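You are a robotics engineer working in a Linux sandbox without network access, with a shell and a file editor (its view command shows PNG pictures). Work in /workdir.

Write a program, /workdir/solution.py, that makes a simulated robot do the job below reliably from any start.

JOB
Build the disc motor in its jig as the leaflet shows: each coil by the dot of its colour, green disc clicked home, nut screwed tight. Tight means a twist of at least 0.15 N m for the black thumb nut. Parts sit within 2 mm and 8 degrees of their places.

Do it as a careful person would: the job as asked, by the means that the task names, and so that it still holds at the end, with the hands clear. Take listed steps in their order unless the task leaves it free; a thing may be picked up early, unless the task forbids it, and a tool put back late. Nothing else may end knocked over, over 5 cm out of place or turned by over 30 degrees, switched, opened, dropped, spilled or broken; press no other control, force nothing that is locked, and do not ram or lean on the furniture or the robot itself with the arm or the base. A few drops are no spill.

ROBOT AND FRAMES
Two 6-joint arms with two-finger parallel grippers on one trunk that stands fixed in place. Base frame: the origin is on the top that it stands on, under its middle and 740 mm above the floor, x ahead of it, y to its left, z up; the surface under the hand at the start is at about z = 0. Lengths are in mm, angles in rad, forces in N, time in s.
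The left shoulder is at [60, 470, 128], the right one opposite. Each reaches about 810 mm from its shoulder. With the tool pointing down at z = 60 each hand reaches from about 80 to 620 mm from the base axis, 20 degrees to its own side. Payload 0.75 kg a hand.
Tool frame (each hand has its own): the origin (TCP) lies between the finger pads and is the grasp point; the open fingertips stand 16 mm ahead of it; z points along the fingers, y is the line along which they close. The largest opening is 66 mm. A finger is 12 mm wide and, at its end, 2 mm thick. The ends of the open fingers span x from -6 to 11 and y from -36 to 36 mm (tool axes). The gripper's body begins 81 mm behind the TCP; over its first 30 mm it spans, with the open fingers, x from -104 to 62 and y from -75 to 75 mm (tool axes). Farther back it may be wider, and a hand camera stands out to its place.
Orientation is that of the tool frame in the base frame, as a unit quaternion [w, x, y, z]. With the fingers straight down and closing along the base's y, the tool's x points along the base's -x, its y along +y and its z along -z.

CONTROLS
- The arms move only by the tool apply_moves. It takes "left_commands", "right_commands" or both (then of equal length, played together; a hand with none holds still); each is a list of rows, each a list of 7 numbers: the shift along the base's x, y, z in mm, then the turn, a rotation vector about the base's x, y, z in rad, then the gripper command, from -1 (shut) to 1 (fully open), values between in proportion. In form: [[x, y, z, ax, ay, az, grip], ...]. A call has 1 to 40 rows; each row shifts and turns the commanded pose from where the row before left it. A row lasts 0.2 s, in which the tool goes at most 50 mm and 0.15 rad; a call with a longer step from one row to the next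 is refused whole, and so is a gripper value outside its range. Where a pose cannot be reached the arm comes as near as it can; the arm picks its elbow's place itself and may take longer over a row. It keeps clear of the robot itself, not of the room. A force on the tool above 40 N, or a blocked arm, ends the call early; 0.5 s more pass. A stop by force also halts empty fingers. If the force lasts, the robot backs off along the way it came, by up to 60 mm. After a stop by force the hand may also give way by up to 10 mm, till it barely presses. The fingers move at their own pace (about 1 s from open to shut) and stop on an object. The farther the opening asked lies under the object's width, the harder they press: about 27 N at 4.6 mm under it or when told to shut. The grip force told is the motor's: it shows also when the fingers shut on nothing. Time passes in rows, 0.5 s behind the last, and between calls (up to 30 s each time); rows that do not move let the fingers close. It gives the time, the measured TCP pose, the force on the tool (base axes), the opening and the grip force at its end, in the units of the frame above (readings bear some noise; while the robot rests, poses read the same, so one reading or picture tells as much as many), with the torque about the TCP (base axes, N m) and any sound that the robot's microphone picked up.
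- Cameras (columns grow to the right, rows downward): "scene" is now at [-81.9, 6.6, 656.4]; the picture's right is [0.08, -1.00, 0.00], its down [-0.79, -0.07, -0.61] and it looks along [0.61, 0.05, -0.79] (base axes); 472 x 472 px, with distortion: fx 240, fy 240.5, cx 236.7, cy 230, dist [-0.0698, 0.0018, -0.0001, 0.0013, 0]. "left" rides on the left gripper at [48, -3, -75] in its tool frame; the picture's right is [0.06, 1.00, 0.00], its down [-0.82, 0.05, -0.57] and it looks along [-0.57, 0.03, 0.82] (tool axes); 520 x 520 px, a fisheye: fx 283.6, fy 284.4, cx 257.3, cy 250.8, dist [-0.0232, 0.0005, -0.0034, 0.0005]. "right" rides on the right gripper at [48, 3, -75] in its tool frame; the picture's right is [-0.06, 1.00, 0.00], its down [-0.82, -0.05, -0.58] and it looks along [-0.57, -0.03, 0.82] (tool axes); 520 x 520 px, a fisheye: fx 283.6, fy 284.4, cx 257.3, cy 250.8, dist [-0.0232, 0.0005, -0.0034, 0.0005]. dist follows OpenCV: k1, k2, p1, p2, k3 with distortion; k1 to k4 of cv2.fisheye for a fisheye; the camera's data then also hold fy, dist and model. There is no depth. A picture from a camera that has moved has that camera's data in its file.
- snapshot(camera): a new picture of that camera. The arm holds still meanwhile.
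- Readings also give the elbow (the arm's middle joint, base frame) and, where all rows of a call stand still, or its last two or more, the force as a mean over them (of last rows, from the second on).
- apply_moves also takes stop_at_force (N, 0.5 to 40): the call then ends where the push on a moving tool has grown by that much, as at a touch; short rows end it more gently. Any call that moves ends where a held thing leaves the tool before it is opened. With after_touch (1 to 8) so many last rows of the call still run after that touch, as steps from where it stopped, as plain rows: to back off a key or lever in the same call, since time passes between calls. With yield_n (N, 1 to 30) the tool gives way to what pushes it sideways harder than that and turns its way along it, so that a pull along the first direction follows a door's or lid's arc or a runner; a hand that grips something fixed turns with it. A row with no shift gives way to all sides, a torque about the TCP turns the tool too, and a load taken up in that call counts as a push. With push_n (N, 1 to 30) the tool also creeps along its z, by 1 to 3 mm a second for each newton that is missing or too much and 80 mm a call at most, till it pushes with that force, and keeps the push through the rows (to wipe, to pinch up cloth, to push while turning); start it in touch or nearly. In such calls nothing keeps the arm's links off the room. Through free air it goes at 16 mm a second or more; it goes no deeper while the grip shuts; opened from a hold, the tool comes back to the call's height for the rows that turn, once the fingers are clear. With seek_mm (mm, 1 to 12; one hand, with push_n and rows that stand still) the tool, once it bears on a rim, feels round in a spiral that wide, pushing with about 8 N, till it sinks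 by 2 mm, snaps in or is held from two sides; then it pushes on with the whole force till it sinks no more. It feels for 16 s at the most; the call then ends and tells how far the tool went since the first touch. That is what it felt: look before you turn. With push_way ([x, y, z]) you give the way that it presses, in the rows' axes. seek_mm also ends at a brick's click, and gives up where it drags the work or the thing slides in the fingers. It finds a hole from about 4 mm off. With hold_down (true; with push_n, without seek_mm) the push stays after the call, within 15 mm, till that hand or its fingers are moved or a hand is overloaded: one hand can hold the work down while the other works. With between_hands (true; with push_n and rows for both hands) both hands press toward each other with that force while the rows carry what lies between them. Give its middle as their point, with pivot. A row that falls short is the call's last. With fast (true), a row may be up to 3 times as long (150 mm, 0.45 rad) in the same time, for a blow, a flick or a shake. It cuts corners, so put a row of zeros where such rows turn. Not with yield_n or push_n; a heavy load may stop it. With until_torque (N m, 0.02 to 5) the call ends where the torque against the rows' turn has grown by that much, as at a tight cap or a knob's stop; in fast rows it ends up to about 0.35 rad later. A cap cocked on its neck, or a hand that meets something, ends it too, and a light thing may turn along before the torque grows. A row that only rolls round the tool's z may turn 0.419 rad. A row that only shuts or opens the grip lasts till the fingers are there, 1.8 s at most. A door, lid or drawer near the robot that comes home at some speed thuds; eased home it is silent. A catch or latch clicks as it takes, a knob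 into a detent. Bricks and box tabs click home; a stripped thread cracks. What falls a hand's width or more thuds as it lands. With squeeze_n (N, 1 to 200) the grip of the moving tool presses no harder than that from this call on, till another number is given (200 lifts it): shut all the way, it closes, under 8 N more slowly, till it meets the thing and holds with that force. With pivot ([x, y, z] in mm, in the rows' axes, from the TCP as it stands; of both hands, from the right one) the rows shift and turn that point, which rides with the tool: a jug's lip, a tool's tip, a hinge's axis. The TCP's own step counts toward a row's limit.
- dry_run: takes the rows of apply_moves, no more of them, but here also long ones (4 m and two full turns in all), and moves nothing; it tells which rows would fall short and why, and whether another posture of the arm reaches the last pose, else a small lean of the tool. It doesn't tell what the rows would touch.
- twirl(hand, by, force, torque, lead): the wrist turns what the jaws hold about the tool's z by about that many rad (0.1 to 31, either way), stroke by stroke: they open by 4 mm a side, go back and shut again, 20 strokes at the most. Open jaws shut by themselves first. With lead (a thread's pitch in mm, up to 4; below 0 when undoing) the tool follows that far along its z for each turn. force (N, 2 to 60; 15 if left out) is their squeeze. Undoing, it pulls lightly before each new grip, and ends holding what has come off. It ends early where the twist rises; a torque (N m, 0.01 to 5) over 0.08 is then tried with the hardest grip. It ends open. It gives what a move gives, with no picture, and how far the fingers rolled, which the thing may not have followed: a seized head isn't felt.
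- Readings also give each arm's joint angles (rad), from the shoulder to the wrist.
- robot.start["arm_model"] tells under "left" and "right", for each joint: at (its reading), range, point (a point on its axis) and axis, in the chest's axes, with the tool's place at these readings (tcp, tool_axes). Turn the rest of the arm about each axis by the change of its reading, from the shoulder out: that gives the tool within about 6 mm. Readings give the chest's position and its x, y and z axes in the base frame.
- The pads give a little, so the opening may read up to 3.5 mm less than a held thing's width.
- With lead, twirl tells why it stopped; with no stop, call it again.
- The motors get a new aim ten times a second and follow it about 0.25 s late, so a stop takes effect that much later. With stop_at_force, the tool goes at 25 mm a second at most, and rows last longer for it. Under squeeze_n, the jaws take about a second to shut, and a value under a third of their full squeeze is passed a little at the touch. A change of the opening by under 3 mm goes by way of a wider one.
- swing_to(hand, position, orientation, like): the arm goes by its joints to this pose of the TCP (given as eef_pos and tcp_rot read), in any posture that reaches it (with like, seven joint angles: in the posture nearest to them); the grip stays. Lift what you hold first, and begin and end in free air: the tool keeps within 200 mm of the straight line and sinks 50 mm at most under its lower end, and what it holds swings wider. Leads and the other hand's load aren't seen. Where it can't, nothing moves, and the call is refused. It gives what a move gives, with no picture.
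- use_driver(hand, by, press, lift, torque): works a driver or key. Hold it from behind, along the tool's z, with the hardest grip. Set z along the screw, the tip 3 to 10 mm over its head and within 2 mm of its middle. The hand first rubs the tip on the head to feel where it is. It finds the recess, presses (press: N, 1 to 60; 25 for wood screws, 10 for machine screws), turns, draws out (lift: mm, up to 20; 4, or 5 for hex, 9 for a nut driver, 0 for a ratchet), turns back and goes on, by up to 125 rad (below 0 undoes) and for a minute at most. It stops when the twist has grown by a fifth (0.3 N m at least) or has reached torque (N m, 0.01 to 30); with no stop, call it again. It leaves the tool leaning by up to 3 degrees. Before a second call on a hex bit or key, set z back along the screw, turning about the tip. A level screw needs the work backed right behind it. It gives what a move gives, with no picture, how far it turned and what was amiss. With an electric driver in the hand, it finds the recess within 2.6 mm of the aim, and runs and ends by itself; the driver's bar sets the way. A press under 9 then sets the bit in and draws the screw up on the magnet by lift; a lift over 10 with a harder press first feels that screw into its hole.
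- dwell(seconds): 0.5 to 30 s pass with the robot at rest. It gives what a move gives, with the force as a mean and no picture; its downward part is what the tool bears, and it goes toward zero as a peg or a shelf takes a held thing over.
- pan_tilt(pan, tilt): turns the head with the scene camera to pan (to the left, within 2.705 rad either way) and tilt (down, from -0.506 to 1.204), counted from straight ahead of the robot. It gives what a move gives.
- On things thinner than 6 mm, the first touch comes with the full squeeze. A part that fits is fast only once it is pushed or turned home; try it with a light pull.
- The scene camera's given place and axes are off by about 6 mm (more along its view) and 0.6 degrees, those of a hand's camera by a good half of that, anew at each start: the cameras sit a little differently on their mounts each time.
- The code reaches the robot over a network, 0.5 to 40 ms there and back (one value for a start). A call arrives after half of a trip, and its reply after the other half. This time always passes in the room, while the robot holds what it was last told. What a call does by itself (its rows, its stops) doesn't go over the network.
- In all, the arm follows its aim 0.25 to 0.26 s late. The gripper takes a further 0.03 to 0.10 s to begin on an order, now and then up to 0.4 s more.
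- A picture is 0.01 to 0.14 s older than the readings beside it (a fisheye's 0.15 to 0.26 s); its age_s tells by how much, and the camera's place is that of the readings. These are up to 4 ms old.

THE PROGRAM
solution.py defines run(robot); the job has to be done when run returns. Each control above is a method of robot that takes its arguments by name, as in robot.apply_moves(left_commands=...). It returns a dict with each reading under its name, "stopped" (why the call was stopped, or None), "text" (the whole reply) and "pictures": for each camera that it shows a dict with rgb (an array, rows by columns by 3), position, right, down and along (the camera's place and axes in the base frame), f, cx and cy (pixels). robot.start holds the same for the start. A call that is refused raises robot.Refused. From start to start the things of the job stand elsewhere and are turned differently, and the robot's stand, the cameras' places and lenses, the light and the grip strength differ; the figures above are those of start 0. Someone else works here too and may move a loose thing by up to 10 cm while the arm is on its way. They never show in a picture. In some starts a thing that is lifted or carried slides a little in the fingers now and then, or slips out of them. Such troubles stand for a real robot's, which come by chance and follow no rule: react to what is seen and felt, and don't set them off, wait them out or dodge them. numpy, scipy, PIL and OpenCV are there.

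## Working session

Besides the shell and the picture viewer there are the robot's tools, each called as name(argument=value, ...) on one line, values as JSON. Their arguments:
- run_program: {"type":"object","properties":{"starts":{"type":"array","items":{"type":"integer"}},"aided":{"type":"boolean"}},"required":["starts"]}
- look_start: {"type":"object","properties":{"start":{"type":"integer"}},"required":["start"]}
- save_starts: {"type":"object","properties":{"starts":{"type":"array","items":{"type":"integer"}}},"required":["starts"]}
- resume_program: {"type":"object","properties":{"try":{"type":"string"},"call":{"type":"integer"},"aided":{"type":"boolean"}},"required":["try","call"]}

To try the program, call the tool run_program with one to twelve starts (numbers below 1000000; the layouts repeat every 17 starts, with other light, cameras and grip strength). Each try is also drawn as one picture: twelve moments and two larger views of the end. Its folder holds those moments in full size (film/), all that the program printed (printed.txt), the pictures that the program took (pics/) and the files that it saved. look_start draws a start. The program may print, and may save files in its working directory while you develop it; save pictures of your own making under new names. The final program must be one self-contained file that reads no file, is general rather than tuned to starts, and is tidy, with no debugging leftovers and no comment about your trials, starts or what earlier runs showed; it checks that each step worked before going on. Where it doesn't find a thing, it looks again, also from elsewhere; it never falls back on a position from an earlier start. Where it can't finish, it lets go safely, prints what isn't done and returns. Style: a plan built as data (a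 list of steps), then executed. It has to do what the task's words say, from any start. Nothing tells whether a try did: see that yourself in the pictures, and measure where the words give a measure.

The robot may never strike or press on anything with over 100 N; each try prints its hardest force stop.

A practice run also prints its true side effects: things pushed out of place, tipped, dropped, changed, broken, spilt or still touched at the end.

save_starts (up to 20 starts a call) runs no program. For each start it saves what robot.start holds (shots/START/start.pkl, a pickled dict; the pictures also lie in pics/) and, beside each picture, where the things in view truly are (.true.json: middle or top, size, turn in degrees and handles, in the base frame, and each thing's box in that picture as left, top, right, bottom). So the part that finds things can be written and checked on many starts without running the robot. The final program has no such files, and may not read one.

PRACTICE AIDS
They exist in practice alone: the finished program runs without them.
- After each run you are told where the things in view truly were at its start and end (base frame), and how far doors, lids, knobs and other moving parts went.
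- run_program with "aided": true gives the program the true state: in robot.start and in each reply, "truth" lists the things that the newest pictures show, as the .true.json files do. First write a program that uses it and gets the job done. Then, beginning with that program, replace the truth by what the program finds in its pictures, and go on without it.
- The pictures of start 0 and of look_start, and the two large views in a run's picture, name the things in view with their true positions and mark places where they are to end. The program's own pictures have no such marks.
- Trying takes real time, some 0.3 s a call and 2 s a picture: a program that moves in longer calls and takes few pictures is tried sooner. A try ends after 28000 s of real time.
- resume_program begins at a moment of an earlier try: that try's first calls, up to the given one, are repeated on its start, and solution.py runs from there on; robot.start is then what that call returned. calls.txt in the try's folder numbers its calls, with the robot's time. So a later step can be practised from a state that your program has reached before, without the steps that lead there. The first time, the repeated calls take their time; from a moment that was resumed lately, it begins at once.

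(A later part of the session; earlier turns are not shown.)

```bash
cd /workdir && ls && wc -l src/*.py dev/log.py dev/resume.py dev/lib.py && cat src/00_head.py src/10_view.py src/20_kit.py
```

```text
dev
pics
runs
shots
solution.py
src
start0
  109 src/00_head.py
  251 src/10_view.py
  140 src/20_kit.py
  119 src/30_arm.py
   95 src/40_find.py
  168 src/50_motion.py
   88 src/60_room.py
  127 src/65_search.py
  166 src/70_plan.py
  163 src/80_bench.py
  212 src/90_fit.py
   76 dev/log.py
   20 dev/resume.py
   34 dev/lib.py
 1768 total
"""Builds the disc motor in its jig, in the order of the leaflet.

All work is done in the board's frame: the origin lies on the table under the shaft, x points to
the leaflet, y to the left and z up (mm, rad).  Each arm learns where its hand truly is by looking
at the stator.  Parts are found by fitting their outlines to pictures, where they lie and again in
the fingers.  A part that leans, lies on its side or on its back, or is out of reach of the arm
that can mount it, is first set down where that arm can take it properly.
"""
from dataclasses import dataclass
from functools import cached_property
from typing import Callable

import cv2
import numpy as np
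from scipy import ndimage
from scipy.spatial.transform import Rotation

DEG = np.pi / 180
UP = np.array([0.0, 0.0, 1.0])


class Setback(Exception):
    """An attempt went wrong; the step may be tried afresh."""


# ---------------------------------------------------------------- geometry

def rot_x(a):
    c, s = np.cos(a), np.sin(a)
    return np.array([[1, 0, 0], [0, c, -s], [0, s, c]])


def rot_y(a):
    c, s = np.cos(a), np.sin(a)
    return np.array([[c, 0, s], [0, 1, 0], [-s, 0, c]])


def rot_z(a):
    c, s = np.cos(a), np.sin(a)
    return np.array([[c, -s, 0], [s, c, 0], [0, 0, 1]])


def turn(vector):
    return cv2.Rodrigues(np.array(vector, float))[0]


def turn_vector(matrix):
    return Rotation.from_matrix(matrix).as_rotvec()


def norm(v):
    return np.linalg.norm(v, axis=-1)


def unit(v):
    v = np.asarray(v, float)
    return v / (norm(v)[..., None] + 1e-12)


def heading(v):
    return np.arctan2(v[1], v[0])


def wrap(angle, period=2 * np.pi):
    return (angle + period / 2) % period - period / 2


def evenly(count):
    return np.linspace(0, 2 * np.pi, count, endpoint=False)


class Pose:
    """A frame: its origin p and its axes, the columns of R."""

    def __init__(self, p=(0, 0, 0), R=np.eye(3)):
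        self.p, self.R = np.array(p, float), R

    def __matmul__(self, other):
        return Pose(self.p + self.R @ other.p, self.R @ other.R)

    def inverse(self):
        return Pose(-self.p @ self.R, self.R.T)

    def outer(self, points):
        return np.asarray(points, float) @ self.R.T + self.p

    def inner(self, points):
        return (np.asarray(points, float) - self.p) @ self.R

    def shifted(self, shift):
        return Pose(self.p + shift, self.R)

    def raised(self, height):
        return self.shifted(height * UP)

    def nudged(self, step):
        """Shifted by step[:3] and turned by step[3:] about its own origin, in outer axes."""
        return Pose(self.p + step[:3], turn(step[3:]) @ self.R)

    def minus(self, other):
        return np.r_[self.p - other.p, turn_vector(self.R @ other.R.T)]

    @property
    def axis(self):
        return self.R[:, 2]

    @property
    def tilt(self):
        return np.arccos(np.clip(self.R[2, 2], -1, 1))
# ---------------------------------------------------------------- pictures

def sample(image, pixels):
    """The image's values at sub-pixel places (an array of any shape that ends in 2)."""
    flat = np.asarray(pixels, np.float32).reshape(-1, 2)
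    grid = np.zeros((len(flat) // 256 + 1, 256, 2), np.float32)
    grid.reshape(-1, 2)[:len(flat)] = flat
    values = cv2.remap(image, grid, None, cv2.INTER_LINEAR)
    values = values.reshape(-1, *image.shape[2:])[:len(flat)]
    return values.reshape(np.shape(pixels)[:-1] + image.shape[2:])


def opponent(rgb, haze=15):
    """Log brightness, red against green, and yellow against blue; the haze calms dark pixels."""
    r, g, b = np.moveaxis(np.log(np.asarray(rgb, np.float32) + haze), -1, 0)
    return np.stack([(r + g + b) / 3, r - g, (r + g) / 2 - b], -1)


def ground_grid(xs, ys, z):
    x, y = np.meshgrid(xs, ys, indexing="ij")
    return np.stack([x, y, np.full(x.shape, float(z))], -1)


class View:
    """A picture with its lens and the camera's pose."""

    def __init__(self, picture):
        self.rgb = np.asarray(picture["rgb"], np.float32)
        u, _, v = np.linalg.svd(np.array([picture[k] for k in ("right", "down", "along")]).T)
        self.pose = Pose(picture["position"], u @ v)
        self.focal = np.array([picture["f"], picture.get("fy", picture["f"])])
        self.centre = np.array([picture["cx"], picture["cy"]])
        self.dist = np.array(picture.get("dist", np.zeros(5)), float)
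        self.fisheye = picture.get("model") == "fisheye"
        self.open = np.zeros(self.rgb.shape[:2], np.float32)
        self.open[3:-3, 3:-3] = 1
        if self.fisheye:
            rows, cols = np.indices(self.open.shape)
            self.open[np.hypot(cols - self.centre[0], rows - self.centre[1]) > 1.02 * self.focal[0]] = 0

    def lens(self, points):
        """Pixels of points given in the camera's axes."""
        x, y, z = np.moveaxis(points, -1, 0)
        k = self.dist
        if self.fisheye:
            r = np.hypot(x, y) + 1e-9
            t = np.arctan2(r, z)
            s = t * t
            scale = t * (1 + s * (k[0] + s * (k[1] + s * (k[2] + s * k[3])))) / r
            flat = x * scale, y * scale
        else:
            z = np.maximum(z, 0.5 * np.hypot(x, y))
            x, y = x / z, y / z
            s = x * x + y * y
            scale = 1 + s * (k[0] + s * (k[1] + s * k[4]))
            flat = (x * scale + 2 * k[2] * x * y + k[3] * (s + 2 * x * x),
                    y * scale + 2 * k[3] * x * y + k[2] * (s + 2 * y * y))
        return np.stack(flat, -1) * self.focal + self.centre

    def project(self, points):
        return self.lens(self.pose.inner(points))

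    def shows(self, points):
        return sample(self.open, self.project(points)) > 0.99

    def colours(self, points):
        return sample(self.rgb, self.project(points))

    def motion(self, points):
        """How the points' pixels move for a millimetre along each axis."""
        return (self.project(points + 0.01 * np.eye(3)[:, None]) - self.project(points)) / 0.01

    def across(self, points, tangents):
        """Pixels of edge points, and the unit normals of their edges in the picture."""
        pixels = self.project(points)
        along = unit(self.project(points + 0.05 * tangents) - pixels)
        return pixels, along[..., ::-1] * [1, -1]

    @cached_property
    def smooth(self):
        return cv2.GaussianBlur(self.rgb, (0, 0), 0.6)

    @cached_property
    def edge_field(self):
        """For each pixel the cosine and sine of twice its gradient's angle, scaled by the edge's clarity."""
        image = cv2.GaussianBlur(self.rgb, (0, 0), 1.0)
        x, y = (cv2.Sobel(image, -1, *order) / 8 for order in ((1, 0), (0, 1)))
        xx, yy, xy = (x * x).mean(-1), (y * y).mean(-1), (x * y).mean(-1)
        return np.dstack([xx - yy, 2 * xy]) / (xx + yy + (1.5 + 0.04 * image.mean(-1)) ** 2)[..., None]

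    def nearest_edges(self, pixels, normals, reach):
        """How far along each normal the likeliest edge lies (pixels), and how clear it is (0 to 1)."""
        steps = np.arange(-np.ceil(reach) - 1.5, np.ceil(reach) + 1.6, 0.5)
        profile = sample(self.smooth, pixels[:, None] + steps[:, None] * normals[:, None])
        change = profile[:, 3:] - profile[:, :-3]
        grey = change.mean(-1)
        strength = np.hypot(grey, 1.5 * norm(change - grey[..., None]))
        places = (steps[3:] + steps[:-3])[1:-1] / 2
        before, middle, after = strength[:, :-2], strength[:, 1:-1], strength[:, 2:]
        floor = 2 + 0.03 * profile.mean((1, 2))
        clear = middle ** 2 / (middle ** 2 + floor[:, None] ** 2)
        merit = (middle >= before) * (middle > after) * clear * middle ** 0.25 * np.exp(-0.5 * (places / reach) ** 2)
        best = np.arange(len(pixels)), merit.argmax(1)
        bend = np.minimum(before[best] + after[best] - 2 * middle[best], -1e-6)
        offset = places[best[1]] + np.clip(0.25 * (before[best] - after[best]) / bend, -0.25, 0.25)
        return offset, clear[best] * (merit[best] > 0)


# ---------------------------------------------------------------- outlines and their fitting

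def circle(radius, z, count, centre=(0, 0)):
    """Edge samples, one to a row: the point, then the tangent."""
    a = (np.arange(count) + 0.5) * 2 * np.pi / count
    c, s = np.cos(a), np.sin(a)
    return np.c_[centre[0] + radius * c, centre[1] + radius * s, np.full(count, z), -s, c, np.zeros(count)]


def line(start, end, count):
    start, end = np.array(start, float), np.array(end, float)
    share = (np.arange(count)[:, None] + 0.75) / (count + 0.5)
    return np.c_[start + share * (end - start), np.tile(unit(end - start), (count, 1))]


def rectangle(half_x, half_y, z, count):
    corners = [(half_x * i, half_y * j, z) for i, j in ((1, 1), (-1, 1), (-1, -1), (1, -1), (1, 1))]
    return np.vstack([line(a, b, count) for a, b in zip(corners, corners[1:])])


def rounded(half_x, half_y, radius, z):
    """A rectangle with round corners."""
    corners = circle(radius, z, 24)
    corners[:, :2] += np.sign(corners[:, :2]) * [half_x - radius, half_y - radius]
    sides = rectangle(half_x, half_y, z, 11)
    return np.vstack([corners, sides[(np.abs(sides[:, :2]) < [half_x - radius, half_y - radius]).any(1)]])


def covered_share(points, eye, cylinders, grow=-0.15):
    """What share of each point's way to the eye lies behind cylinders (radius, bottom, top) about the z axis."""
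    way = eye - points
    a = (way[:, :2] ** 2).sum(1) + 1e-9
    b = (points[:, :2] * way[:, :2]).sum(1)
    c = (points[:, :2] ** 2).sum(1)
    rise = np.where(np.abs(way[:, 2]) < 1e-6, 1e-6, way[:, 2])
    share = np.zeros(len(points))
    for radius, bottom, top in cylinders:
        root = np.sqrt(np.maximum(b * b - a * (c - (radius + grow) ** 2), 0))
        t0, t1 = (bottom - grow - points[:, 2]) / rise, (top + grow - points[:, 2]) / rise
        enter = np.maximum(np.maximum((-b - root) / a, np.minimum(t0, t1)), 0)
        leave = np.minimum(np.minimum((-b + root) / a, np.maximum(t0, t1)), 1)
        share = np.maximum(share, leave * (enter < leave))
    return share


@dataclass
class Outline:
    """Edges of a thing, and the coaxial cylinders that hide them and add flanks of their own."""
    edges: np.ndarray
    cylinders: tuple = ()

    def seen_from(self, eye):
        rows = [self.edges]
        distance = np.hypot(eye[0], eye[1])
        for radius, bottom, top in self.cylinders:
            count = int((top - bottom) * distance / norm(eye) / 1.8)
            if count and distance > 1.05 * radius:
                for side in (1, -1):
                    foot = rot_z(heading(eye) + side * np.arccos(radius / distance))[:, 0] * radius
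                    rows.append(line(foot + bottom * UP, foot + top * UP, count))
        rows = np.vstack(rows)
        return rows[covered_share(rows[:, :3], eye, self.cylinders) == 0]


def unhidden(view, points, blockers):
    """Which points the view shows past the fingers, the board's edge and the blockers, each (pose, cylinders)."""
    way = view.pose.p - points
    depth = BOARD_TOP - points[:, 2]
    sunk = (depth > 2) & (outside_box(points, BOARD_HALF) > -3)
    shown = view.shows(points) & ~(sunk & (outside_box(points + way * np.c_[depth / way[:, 2]], BOARD_HALF) < 1))
    for pose, cylinders in blockers:
        shown &= covered_share(pose.inner(points), pose.inner(view.pose.p), cylinders, 0.7) == 0
    return shown


def visible_edges(outline, pose, view, blockers=()):
    rows = outline.seen_from(pose.inner(view.pose.p))
    points, tangents = pose.outer(rows[:, :3]), rows[:, 3:] @ pose.R.T
    shown = unhidden(view, points, blockers)
    return points[shown], tangents[shown]


def best_shift(outline, pose, view, shifts, blockers=()):
    """The best of these shifts of a pose, by how well the outline then lies along edges: (score, pose)."""
    points, tangents = visible_edges(outline, pose, view, blockers)
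    if len(points) < 12:
        return 0.0, pose
    pixels, normals = view.across(points, tangents)
    x, y = normals.T
    field = sample(view.edge_field, pixels + np.tensordot(shifts, view.motion(points), 1))
    scores = np.tensordot(field, np.c_[x * x - y * y, 2 * x * y]) / len(points)
    return float(scores.max()), pose.shifted(shifts[scores.argmax()])


def edge_agreement(outline, pose, view, blockers):
    """How well the outline lies along edges, in the direction in which it does so least."""
    pixels, normals = view.across(*visible_edges(outline, pose, view, blockers))
    x, y = normals.T
    agreement = (sample(view.edge_field, pixels) * np.c_[x * x - y * y, 2 * x * y]).sum(1)
    weights = (normals @ circle(1, 0, 16)[:8, :2].T) ** 2
    return (agreement @ weights / (weights.sum(0) + 1)).min()


@dataclass
class Fit:
    pose: Pose
    support: float
    count: int
    information: np.ndarray


def stiffness(spread, axes=np.eye(3)):
    """The weight matrix of a pose known within `spread` (three shifts, three turns) along these axes."""
    both = np.kron(np.eye(2), axes)
    return both @ np.diag(np.array(spread, float) ** -2) @ both.T


def fit_outline(outline, guess, views, prior, reaches=(4, 3, 2, 1.2, 1.2), blockers=(), start=None):
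    """Moves the outline onto the pictures' edges; `prior` ties it to the guess."""
    pose = start or guess
    fit = Fit(pose, 0.0, 0, np.zeros((6, 6)))
    for reach in reaches:
        slopes, offsets, clarity = [], [], []
        for view in views:
            points, tangents = visible_edges(outline, pose, view, blockers)
            pixels, normals = view.across(points, tangents)
            offset, clear = view.nearest_edges(pixels, normals, reach)
            slope = (view.motion(points) * normals).sum(-1).T
            slopes.append(np.c_[slope, np.cross(points - pose.p, slope)])
            offsets.append(offset)
            clarity.append(clear)
        slopes, offsets, clarity = np.vstack(slopes), np.concatenate(offsets), np.concatenate(clarity)
        if len(offsets) < 12:
            return Fit(pose, 0.0, len(offsets), fit.information)
        step, drift = np.zeros(6), pose.minus(guess)
        for width in (reach, 0.6 * reach, 0.4 * reach, 0.3 * reach):
            weights = clarity / (1 + ((offsets - slopes @ step) / width) ** 2) ** 2 / (0.4 * reach) ** 2
            information = slopes.T @ (weights[:, None] * slopes)
            step = np.linalg.solve(information + prior, slopes.T @ (weights * offsets) - prior @ drift)
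        pose = pose.nudged(step)
        support = np.mean(clarity * np.exp(-0.5 * ((offsets - slopes @ step) / 0.7) ** 2))
        fit = Fit(pose, float(support), len(offsets), information)
    return fit
# ---------------------------------------------------------------- the kit

BOARD_HALF = np.array([140.0, 275.0])
BOARD_TOP = 15.0
LABEL = np.array([-127.0, 0.0, BOARD_TOP])
LABEL_HALF = np.array([7.0, 45.0])
JIG_HALF = 74.0
PLATE_TOP = 25.0
SHAFT_TOP = 101.0
POST_TOP = 43.0
POST_RING = 40.0
DOT_RING = 59.2
POSTS = [(colour, (60 * i - 90) * DEG) for i, colour in enumerate(2 * ("red", "yellow", "blue"))]
SHAFT = ((11.0, PLATE_TOP, 43.5), (7.9, 43.5, 52.5), (4.9, 52.5, 89.5), (2.8, 89.5, 100.0))


def on_ring(radius, angle, z):
    return np.array([radius * np.cos(angle), radius * np.sin(angle), z])


STATOR = Outline(np.vstack(
    [circle(5.2, PLATE_TOP + 0.2, 16, on_ring(DOT_RING, angle, 0)) for _, angle in POSTS]
    + [circle(2.6, PLATE_TOP + 0.2, 8, (x, y)) for x in (-57, 57) for y in (-57, 57)]
    + [circle(49.9, PLATE_TOP + 0.2, 60), circle(28.3, PLATE_TOP + 0.2, 30), rectangle(JIG_HALF, JIG_HALF, 23, 16)]),
    SHAFT)


def outside_box(points, half):
    return (np.abs(points[..., :2]) - half).max(-1)


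def floor_height(points):
    points = np.asarray(points)
    return np.select([outside_box(points, JIG_HALF) < 0, outside_box(points, BOARD_HALF) < 0], [PLATE_TOP, BOARD_TOP])


@dataclass
class Paint:
    """A colour as it differs from the board's, how widely it varies, and which points of a part bear it."""
    colour: tuple
    spread: tuple
    covers: Callable

    def match(self, colours):
        return np.clip(3.5 - 3 * norm((colours - np.float32(self.colour)) / np.float32(self.spread)), 0, 1)


@dataclass(eq=False)
class Kind:
    """A sort of part.  Its frame lies in the middle of its underside, with z along its axis."""
    name: str
    outline: Outline
    paint: Paint
    grip_width: float
    grip_levels: tuple
    keyed: bool = False
    reversible: bool = False

    @cached_property
    def radius(self):
        return max(radius for radius, _, _ in self.outline.cylinders)

    @property
    def small(self):
        return self.radius < 20

    @cached_property
    def middle(self):
        return (self.outline.cylinders[0][1] + self.outline.cylinders[-1][2]) / 2 * UP

    @cached_property
    def skin(self):
        return np.vstack([circle(radius, z, 8 + int(radius / 3))[:, :3]
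                          for radius, *levels in self.outline.cylinders for z in levels])


def rings(count, *circles):
    return np.vstack([circle(radius, z, count, *centre) for radius, z, *centre in circles])


def outside(radius):
    return lambda x, y, z: np.hypot(x, y) > radius


def turned_outline(cylinders, more):
    rims = [circle(radius, z, int(8 * radius ** 0.6)) for radius, *levels in cylinders for z in levels]
    return Outline(np.vstack([*rims, more]), cylinders)


def coil(name, colour, spread):
    edges = [rounded(13, 12, 9, 18.2), rounded(13, 12, 9, 0.5), circle(10.8, 4, 30), rectangle(11.9, 5.33, 19, 8),
             rectangle(4, 4, 19, 4), rectangle(4, 4, 0, 4), rings(10, (2.8, 19.1, (0, 8.6)), (2.8, 19.1, (0, -8.6)))]
    outline = Outline(np.vstack(edges), ((12, 0, 1.5), (10.8, 1.5, 17.3), (12, 17.3, 18.8)))
    paint = Paint(colour, spread, lambda x, y, z: (abs(z - 9.5) < 5.5) | (z > 18) & (np.hypot(x, abs(y) - 8.6) < 2.8))
    return Kind(name, outline, paint, 26, (0, 19), keyed=True)


COILS = {"red": coil("red coil", (-0.4, 1.1, 0.68), (2, 0.7, 0.6)),
         "yellow": coil("yellow coil", (0, 0.24, 1.4), (2, 0.35, 0.75)),
         "blue": coil("blue coil", (-0.4, -0.35, -0.73), (2, 0.38, 0.48))}
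DISC = Kind("green disc",
            turned_outline(((52.5, 0, 3.7), (15, 3.7, 12.8)),
                           rings(24, (8.5, 12.8), *((radius, 3.7) for radius in (29, 31, 37, 39, 45, 47)))),
            Paint((-0.2, -0.35, 0.35), (1.2, 0.55, 0.25), outside(15.5)), 30, (3.7, 13))
BEARING = Kind("bearing", turned_outline(((12.75, 0.2, 8.7),), rings(20, (5.25, 8.7), (5.25, 0.2))),
               Paint((0.2, 0.09, 0.14), (0.9, 0.07, 0.1), outside(5.3)), 26, (0, 9), reversible=True)
ROTOR = Kind("rotor", turned_outline(((52.6, 0, 8), (22, 8, 33.7)), circle(5.3, 33.7, 20)),
             Paint((-0.2, 0.16, 0.26), (0.9, 0.07, 0.09), outside(22.5)), 44, (16, 34))
COLLAR = Kind("collar", turned_outline(((10.9, 0.3, 8.7),), rings(20, (5.3, 8.7), (5.3, 0.3))),
              Paint((-0.1, 0.18, 0.8), (1.5, 0.32, 0.36), outside(4)), 22, (0, 9), reversible=True)
NUT = Kind("nut", turned_outline(((13, 0.5, 13.1),), circle(2.9, 0.5, 24)),
           Paint((-0.8, 0.085, 0.12), (0.7, 0.07, 0.09), lambda x, y, z: (z > 1) | (np.hypot(x, y) > 2.9)),
           28, (0, 13))
KINDS = (DISC, ROTOR, COLLAR, *COILS.values(), BEARING, NUT)


# ---------------------------------------------------------------- the plan

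@dataclass
class Step:
    """One part to mount: where it sits, the top of the post or shaft it goes over, and how it is made fast."""
    kind: Kind
    seat: Pose
    mouth: float
    fastening: str = "rest"

    @property
    def entry(self):
        return self.mouth - self.seat.p[2]


PLAN = [
    *(Step(COILS[colour], Pose(on_ring(POST_RING, angle, PLATE_TOP), rot_z(angle)), POST_TOP)
      for colour, angle in POSTS),
    Step(DISC, Pose(44.2 * UP), SHAFT_TOP, "click"),
    Step(BEARING, Pose(57.2 * UP), SHAFT_TOP),
    Step(ROTOR, Pose(48.2 * UP), SHAFT_TOP),
    Step(COLLAR, Pose(82.2 * UP), SHAFT_TOP),
    Step(NUT, Pose(91.2 * UP), SHAFT_TOP, "screw"),
]
```

```bash
cd /workdir && cat src/30_arm.py src/40_find.py
```

```text
# ---------------------------------------------------------------- an arm's build

UPPER_ARM = np.array([59.55, 0.0, 300.0])
FOREARM = 300.0
HAND = 199.75
JOINT_LOW = np.array([-2.9, -1.2, 0.62, -2.0, 0.3, -2.9])
JOINT_HIGH = np.array([2.9, 1.15, 2.75, 2.0, 2.1, 2.9])
DOWN = np.diag([-1.0, 1.0, -1.0])
FULL_OPENING = 66.0
TIP = 16.0
PAD_X = 2.7
FINGER_EDGES = (((-13.56, 2, -31.7), (-1.7, 0, 15.85), 24), ((-1.7, 0, 15.85), (7.25, 0, 15.8), 10),
                ((8.2, 2, 15.8), (16.8, 16.5, -23.7), 20))


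def chain(q):
    """Joint axes, points on them, and the tool's pose, seen from the shoulder."""
    axes, points = [], []
    pose = Pose()
    links = ((2, 0 * UP), (1, UPPER_ARM), (1, FOREARM * UP), (2, 0 * UP), (1, 0 * UP), (2, HAND * UP))
    for angle, (axis, link) in zip(q, links):
        axes.append(pose.R[:, axis])
        points.append(pose.p)
        R = pose.R @ (rot_z if axis == 2 else rot_y)(angle)
        pose = Pose(pose.p + R @ link, R)
    return np.array(axes), np.array(points), pose


def forward(q):
    return chain(q)[2]


def jacobian(q, point=(0, 0, 0)):
    """How a point that rides on the tool shifts and turns with the joints."""
    axes, points, tool = chain(q)
    return np.c_[np.cross(axes, tool.outer(point) - points), axes].T


def inverse(tool):
    """Joint angles for a tool pose; a pose out of reach leaves the elbow just beyond its range."""
    wrist = tool.p - HAND * tool.axis
    upper, crook = norm(UPPER_ARM), np.arctan2(UPPER_ARM[0], UPPER_ARM[2])
    bend = np.arccos(np.clip((wrist @ wrist - upper ** 2 - FOREARM ** 2) / (2 * upper * FOREARM), -1, 1))
    bend = max(bend, JOINT_LOW[2] - crook - 1e-6)
    lean = np.arctan2(norm(wrist[:2]), wrist[2]) - np.arctan2(FOREARM * np.sin(bend), upper + FOREARM * np.cos(bend))
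    rest = (rot_z(heading(wrist)) @ rot_y(lean + bend)).T @ tool.R
    return np.array([heading(wrist), lean - crook, bend + crook, np.arctan2(rest[1, 2], rest[0, 2]),
                     np.arccos(np.clip(rest[2, 2], -1, 1)), np.arctan2(rest[2, 1], -rest[2, 0])])


def in_range(q):
    return bool(np.all((q > JOINT_LOW) & (q < JOINT_HIGH)))


def weight_torques(q):
    """What the arm's own weight asks of each joint, in N m."""
    axes, points, tool = chain(q)
    masses = ((1, 0.8, 0.7 * points[2]), (2, 0.75, 0.4 * points[2] + 0.6 * points[3]),
              (5, 0.8, tool.outer([-10, 0, -110])))
    return sum((np.arange(6) <= last) * (axes * np.cross(centre - points, -0.00981 * mass * UP)).sum(1)
               for last, mass, centre in masses)


def finger_section(z):
    """A finger's span along the tool's x, and its thickness, at this place along the tool's z."""
    back = TIP - z
    return -1.9 - min(0.25 * back, 19), 7.3 + min(0.24 * back, 19), 2.2 + min(0.36 * back, 24)


def finger_points(opening, levels):
    """Points on both fingers' skin, as an array by finger."""
    one = np.array([(x, opening / 2 + y, z) for z in levels for low, high, thick in [finger_section(z)]
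                    for x in (low, (low + high) / 2, high) for y in (0, thick)])
    return np.array([one, one * [1, -1, 1]])


def finger_outline(opening):
    shift = np.array([0, opening / 2, 0])
    return Outline(np.vstack([line((a + shift) * [1, side, 1], (b + shift) * [1, side, 1], count)
                              for side in (1, -1) for a, b, count in FINGER_EDGES]))


class Calibration:
    """Where the tool truly is for given joint readings, learnt from sightings of the stator.

    The unknowns: the shoulder's place, each joint's zero, its give under the arm's weight, and the
    tool's seat on the wrist.
    """
    SPREAD = np.array([12, 12, 1.5, 0.04, 0.004, 0.004, 0.04, 0.04, 0.04, 1e-4, 0.001, 0.002, 0.015, 0.015, 0.03,
                       0.8, 0.8, 0.8, 0.008, 0.008, 0.008])
    SCATTER = np.diag([0.5, 0.5, 0.7, 0.002, 0.002, 0.002]) ** 2

    def __init__(self, shoulder):
        self.shoulder = shoulder
        self.values = np.zeros(len(self.SPREAD))
        self.sightings = []

    def tool(self, q, values=None):
        v = self.values if values is None else values
        return self.shoulder.shifted(v[:3]) @ forward(q + v[3:9] + v[9:15] * weight_torques(q)) @ Pose().nudged(v[15:])

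    def joints(self, tool, exact=True):
        v = self.values
        q = inverse(self.shoulder.shifted(v[:3]).inverse() @ tool @ Pose().nudged(v[15:]).inverse()) - v[3:9]
        return q - v[9:15] * weight_torques(q) if exact else q

    def learn(self, q, tool, covariance):
        expected = self.tool(q)
        slopes = np.array([self.tool(q, self.values + 0.01 * step).minus(expected) / 0.01
                           for step in np.diag(self.SPREAD)]).T
        misfit = tool.minus(expected) + slopes @ (self.values / self.SPREAD)
        self.sightings.append((slopes, misfit, np.linalg.inv(covariance + self.SCATTER)))
        trust = np.ones(len(self.sightings))
        for _ in range(3):
            rows = [(s, m, t * w) for t, (s, m, w) in zip(trust, self.sightings)]
            scaled = np.linalg.solve(np.eye(len(self.SPREAD)) + sum(s.T @ w @ s for s, _, w in rows),
                                     sum(s.T @ w @ m for s, m, w in rows))
            trust = [1 / (1 + (m - s @ scaled) @ w @ (m - s @ scaled) / 25) for s, m, w in self.sightings]
        self.values = scaled * self.SPREAD
# ---------------------------------------------------------------- finding the stator and the fingers

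def stator_template(step, yaw):
    """The stator in its jig as seen from above."""
    span = np.arange(-84, 84.1, step)
    points = ground_grid(span, span, 0) @ rot_z(yaw)
    square, radius = np.abs(points).max(-1), norm(points)
    rgb = np.empty(points.shape)
    rgb[:] = (95, 100, 110)
    rgb[square < JIG_HALF] = (235, 235, 230)
    rgb[square < 67] = (175, 170, 165)
    rgb[(radius > 28) & (radius < 50)] = (105, 95, 85)
    paints = {"red": (215, 55, 55), "yellow": (240, 205, 60), "blue": (60, 100, 205)}
    for colour, angle in POSTS:
        rgb[norm(points - on_ring(DOT_RING, angle, 0)) < 5.2] = paints[colour]
    return rgb


def match_stator(view, centre, reach, step, yaws):
    """The stator's rough pose in the view's frame, and how well it matches (up to 1)."""
    def features(rgb):
        return cv2.GaussianBlur(opponent(rgb) * np.float32([1, 1.5, 1.5]), (0, 0), 0.8)

    span = step * np.arange(-round(reach / step), round(reach / step) + 1)
    wide = np.arange(span[0] - 84, span[-1] + 84.1, step)
    points = ground_grid(centre[0] + wide, centre[1] + wide, PLATE_TOP)
    image = features(np.where(view.shows(points)[..., None], view.colours(points), 140))
    found = []
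    for yaw in yaws:
        scores = cv2.matchTemplate(image, features(stator_template(step, yaw)), cv2.TM_CCOEFF_NORMED)
        i, j = np.unravel_index(scores.argmax(), scores.shape)
        found.append((Pose((centre[0] + span[i], centre[1] + span[j], 0), rot_z(yaw)), scores[i, j]))
    return max(found, key=lambda match: match[1])


def find_fingers(views, opening):
    """The fingers' true pose in the nominal tool frame, from views whose pose is the nominal mount."""
    outline = finger_outline(opening)
    shifts = np.stack(np.meshgrid(*3 * [np.arange(-9, 9.1, 0.9)]), -1).reshape(-1, 1, 3)
    pixels, normals = views[0].across(outline.edges[::2, :3] + shifts, outline.edges[::2, 3:])
    score = 0
    for view in views:
        image = opponent(view.smooth)
        contrast = norm(sample(image, pixels + 1.8 * normals) - sample(image, pixels - 1.8 * normals))
        score += np.minimum(contrast, 0.4).mean(1)
    return fit_outline(outline, Pose(shifts[score.argmax(), 0]), views, stiffness(3 * [5] + 3 * [0.003]))


def mask_gripper(view, mount, opening):
    """Marks the part of a hand camera's picture that the gripper fills."""
    for finger in finger_points(opening, np.linspace(TIP, -74, 19)):
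        pixels = view.lens(mount.inner(finger)).reshape(-1, 6, 2)
        for near, far in zip(pixels, pixels[1:]):
            hull = cv2.convexHull(np.round(np.vstack([near, far])).astype(np.int32))
            cv2.fillConvexPoly(view.open, hull, 0)
            cv2.polylines(view.open, [hull], True, 0, 4)
    view.open[int(view.centre[1] + 0.65 * view.focal[1]):] = 0


# ---------------------------------------------------------------- finding parts

def shift_grid(first, second, reach, step):
    span = np.arange(-reach, reach + step / 2, step)
    return (span[:, None, None] * first + span[:, None] * second).reshape(-1, 3)


def fit_lying(kind, pose, view, blockers):
    """Fits a part that rests about so; unless it lies flat, its lean is free."""
    flat = norm(pose.axis[:2]) < 3 * DEG and kind.radius < 20
    prior = stiffness([5, 5, 1.0 if flat else 1.5] + 2 * [0.01 if flat else 0.06] + [0.12])
    if not kind.keyed:
        prior[3:, 3:] += 1e6 * np.outer(pose.axis, pose.axis)
    return fit_outline(kind.outline, pose, [view], prior, (3, 2, 2, 1.2, 1.2), blockers)


def refit(kind, pose, view, blockers):
    """Fits a part that lies within a few millimetres of this pose."""
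    _, start = best_shift(kind.outline, pose, view, shift_grid(*np.eye(3)[:2], 7, 0.7), blockers)
    return fit_lying(kind, start, view, blockers)


def refit_held(kind, tool, hold, view):
    """Fits a part that may have slid or swung between the fingers."""
    middle = Pose(np.mean(kind.grip_levels) * UP)
    centred = tool @ Pose((hold @ middle).p * [1, 0, 1], hold.R)
    shifts = shift_grid(tool.R[:, 0], tool.axis, 7, 0.7)
    blockers = [(Pose(), SHAFT)]
    guesses = [best_shift(kind.outline, centred.nudged(np.r_[0, 0, 0, swing * tool.R[:, 1]]) @ middle.inverse(),
                          view, shifts, blockers) for swing in np.arange(-30, 31, 5) * DEG]
    prior = stiffness([3, 1, 1, 0.005, 0.01, 0.04], tool.R)
    if not kind.keyed:
        prior[3:, 3:] += 1e6 * np.outer(centred.axis, centred.axis)
    starts = centred @ middle.inverse(), max(guesses, key=lambda guess: guess[0])[1]
    return max((fit_outline(kind.outline, starts[0], [view], prior, (5, 4, 3, 2, 1.5, 1.5), blockers, start) for start in starts),
               key=lambda fit: fit.support)
```

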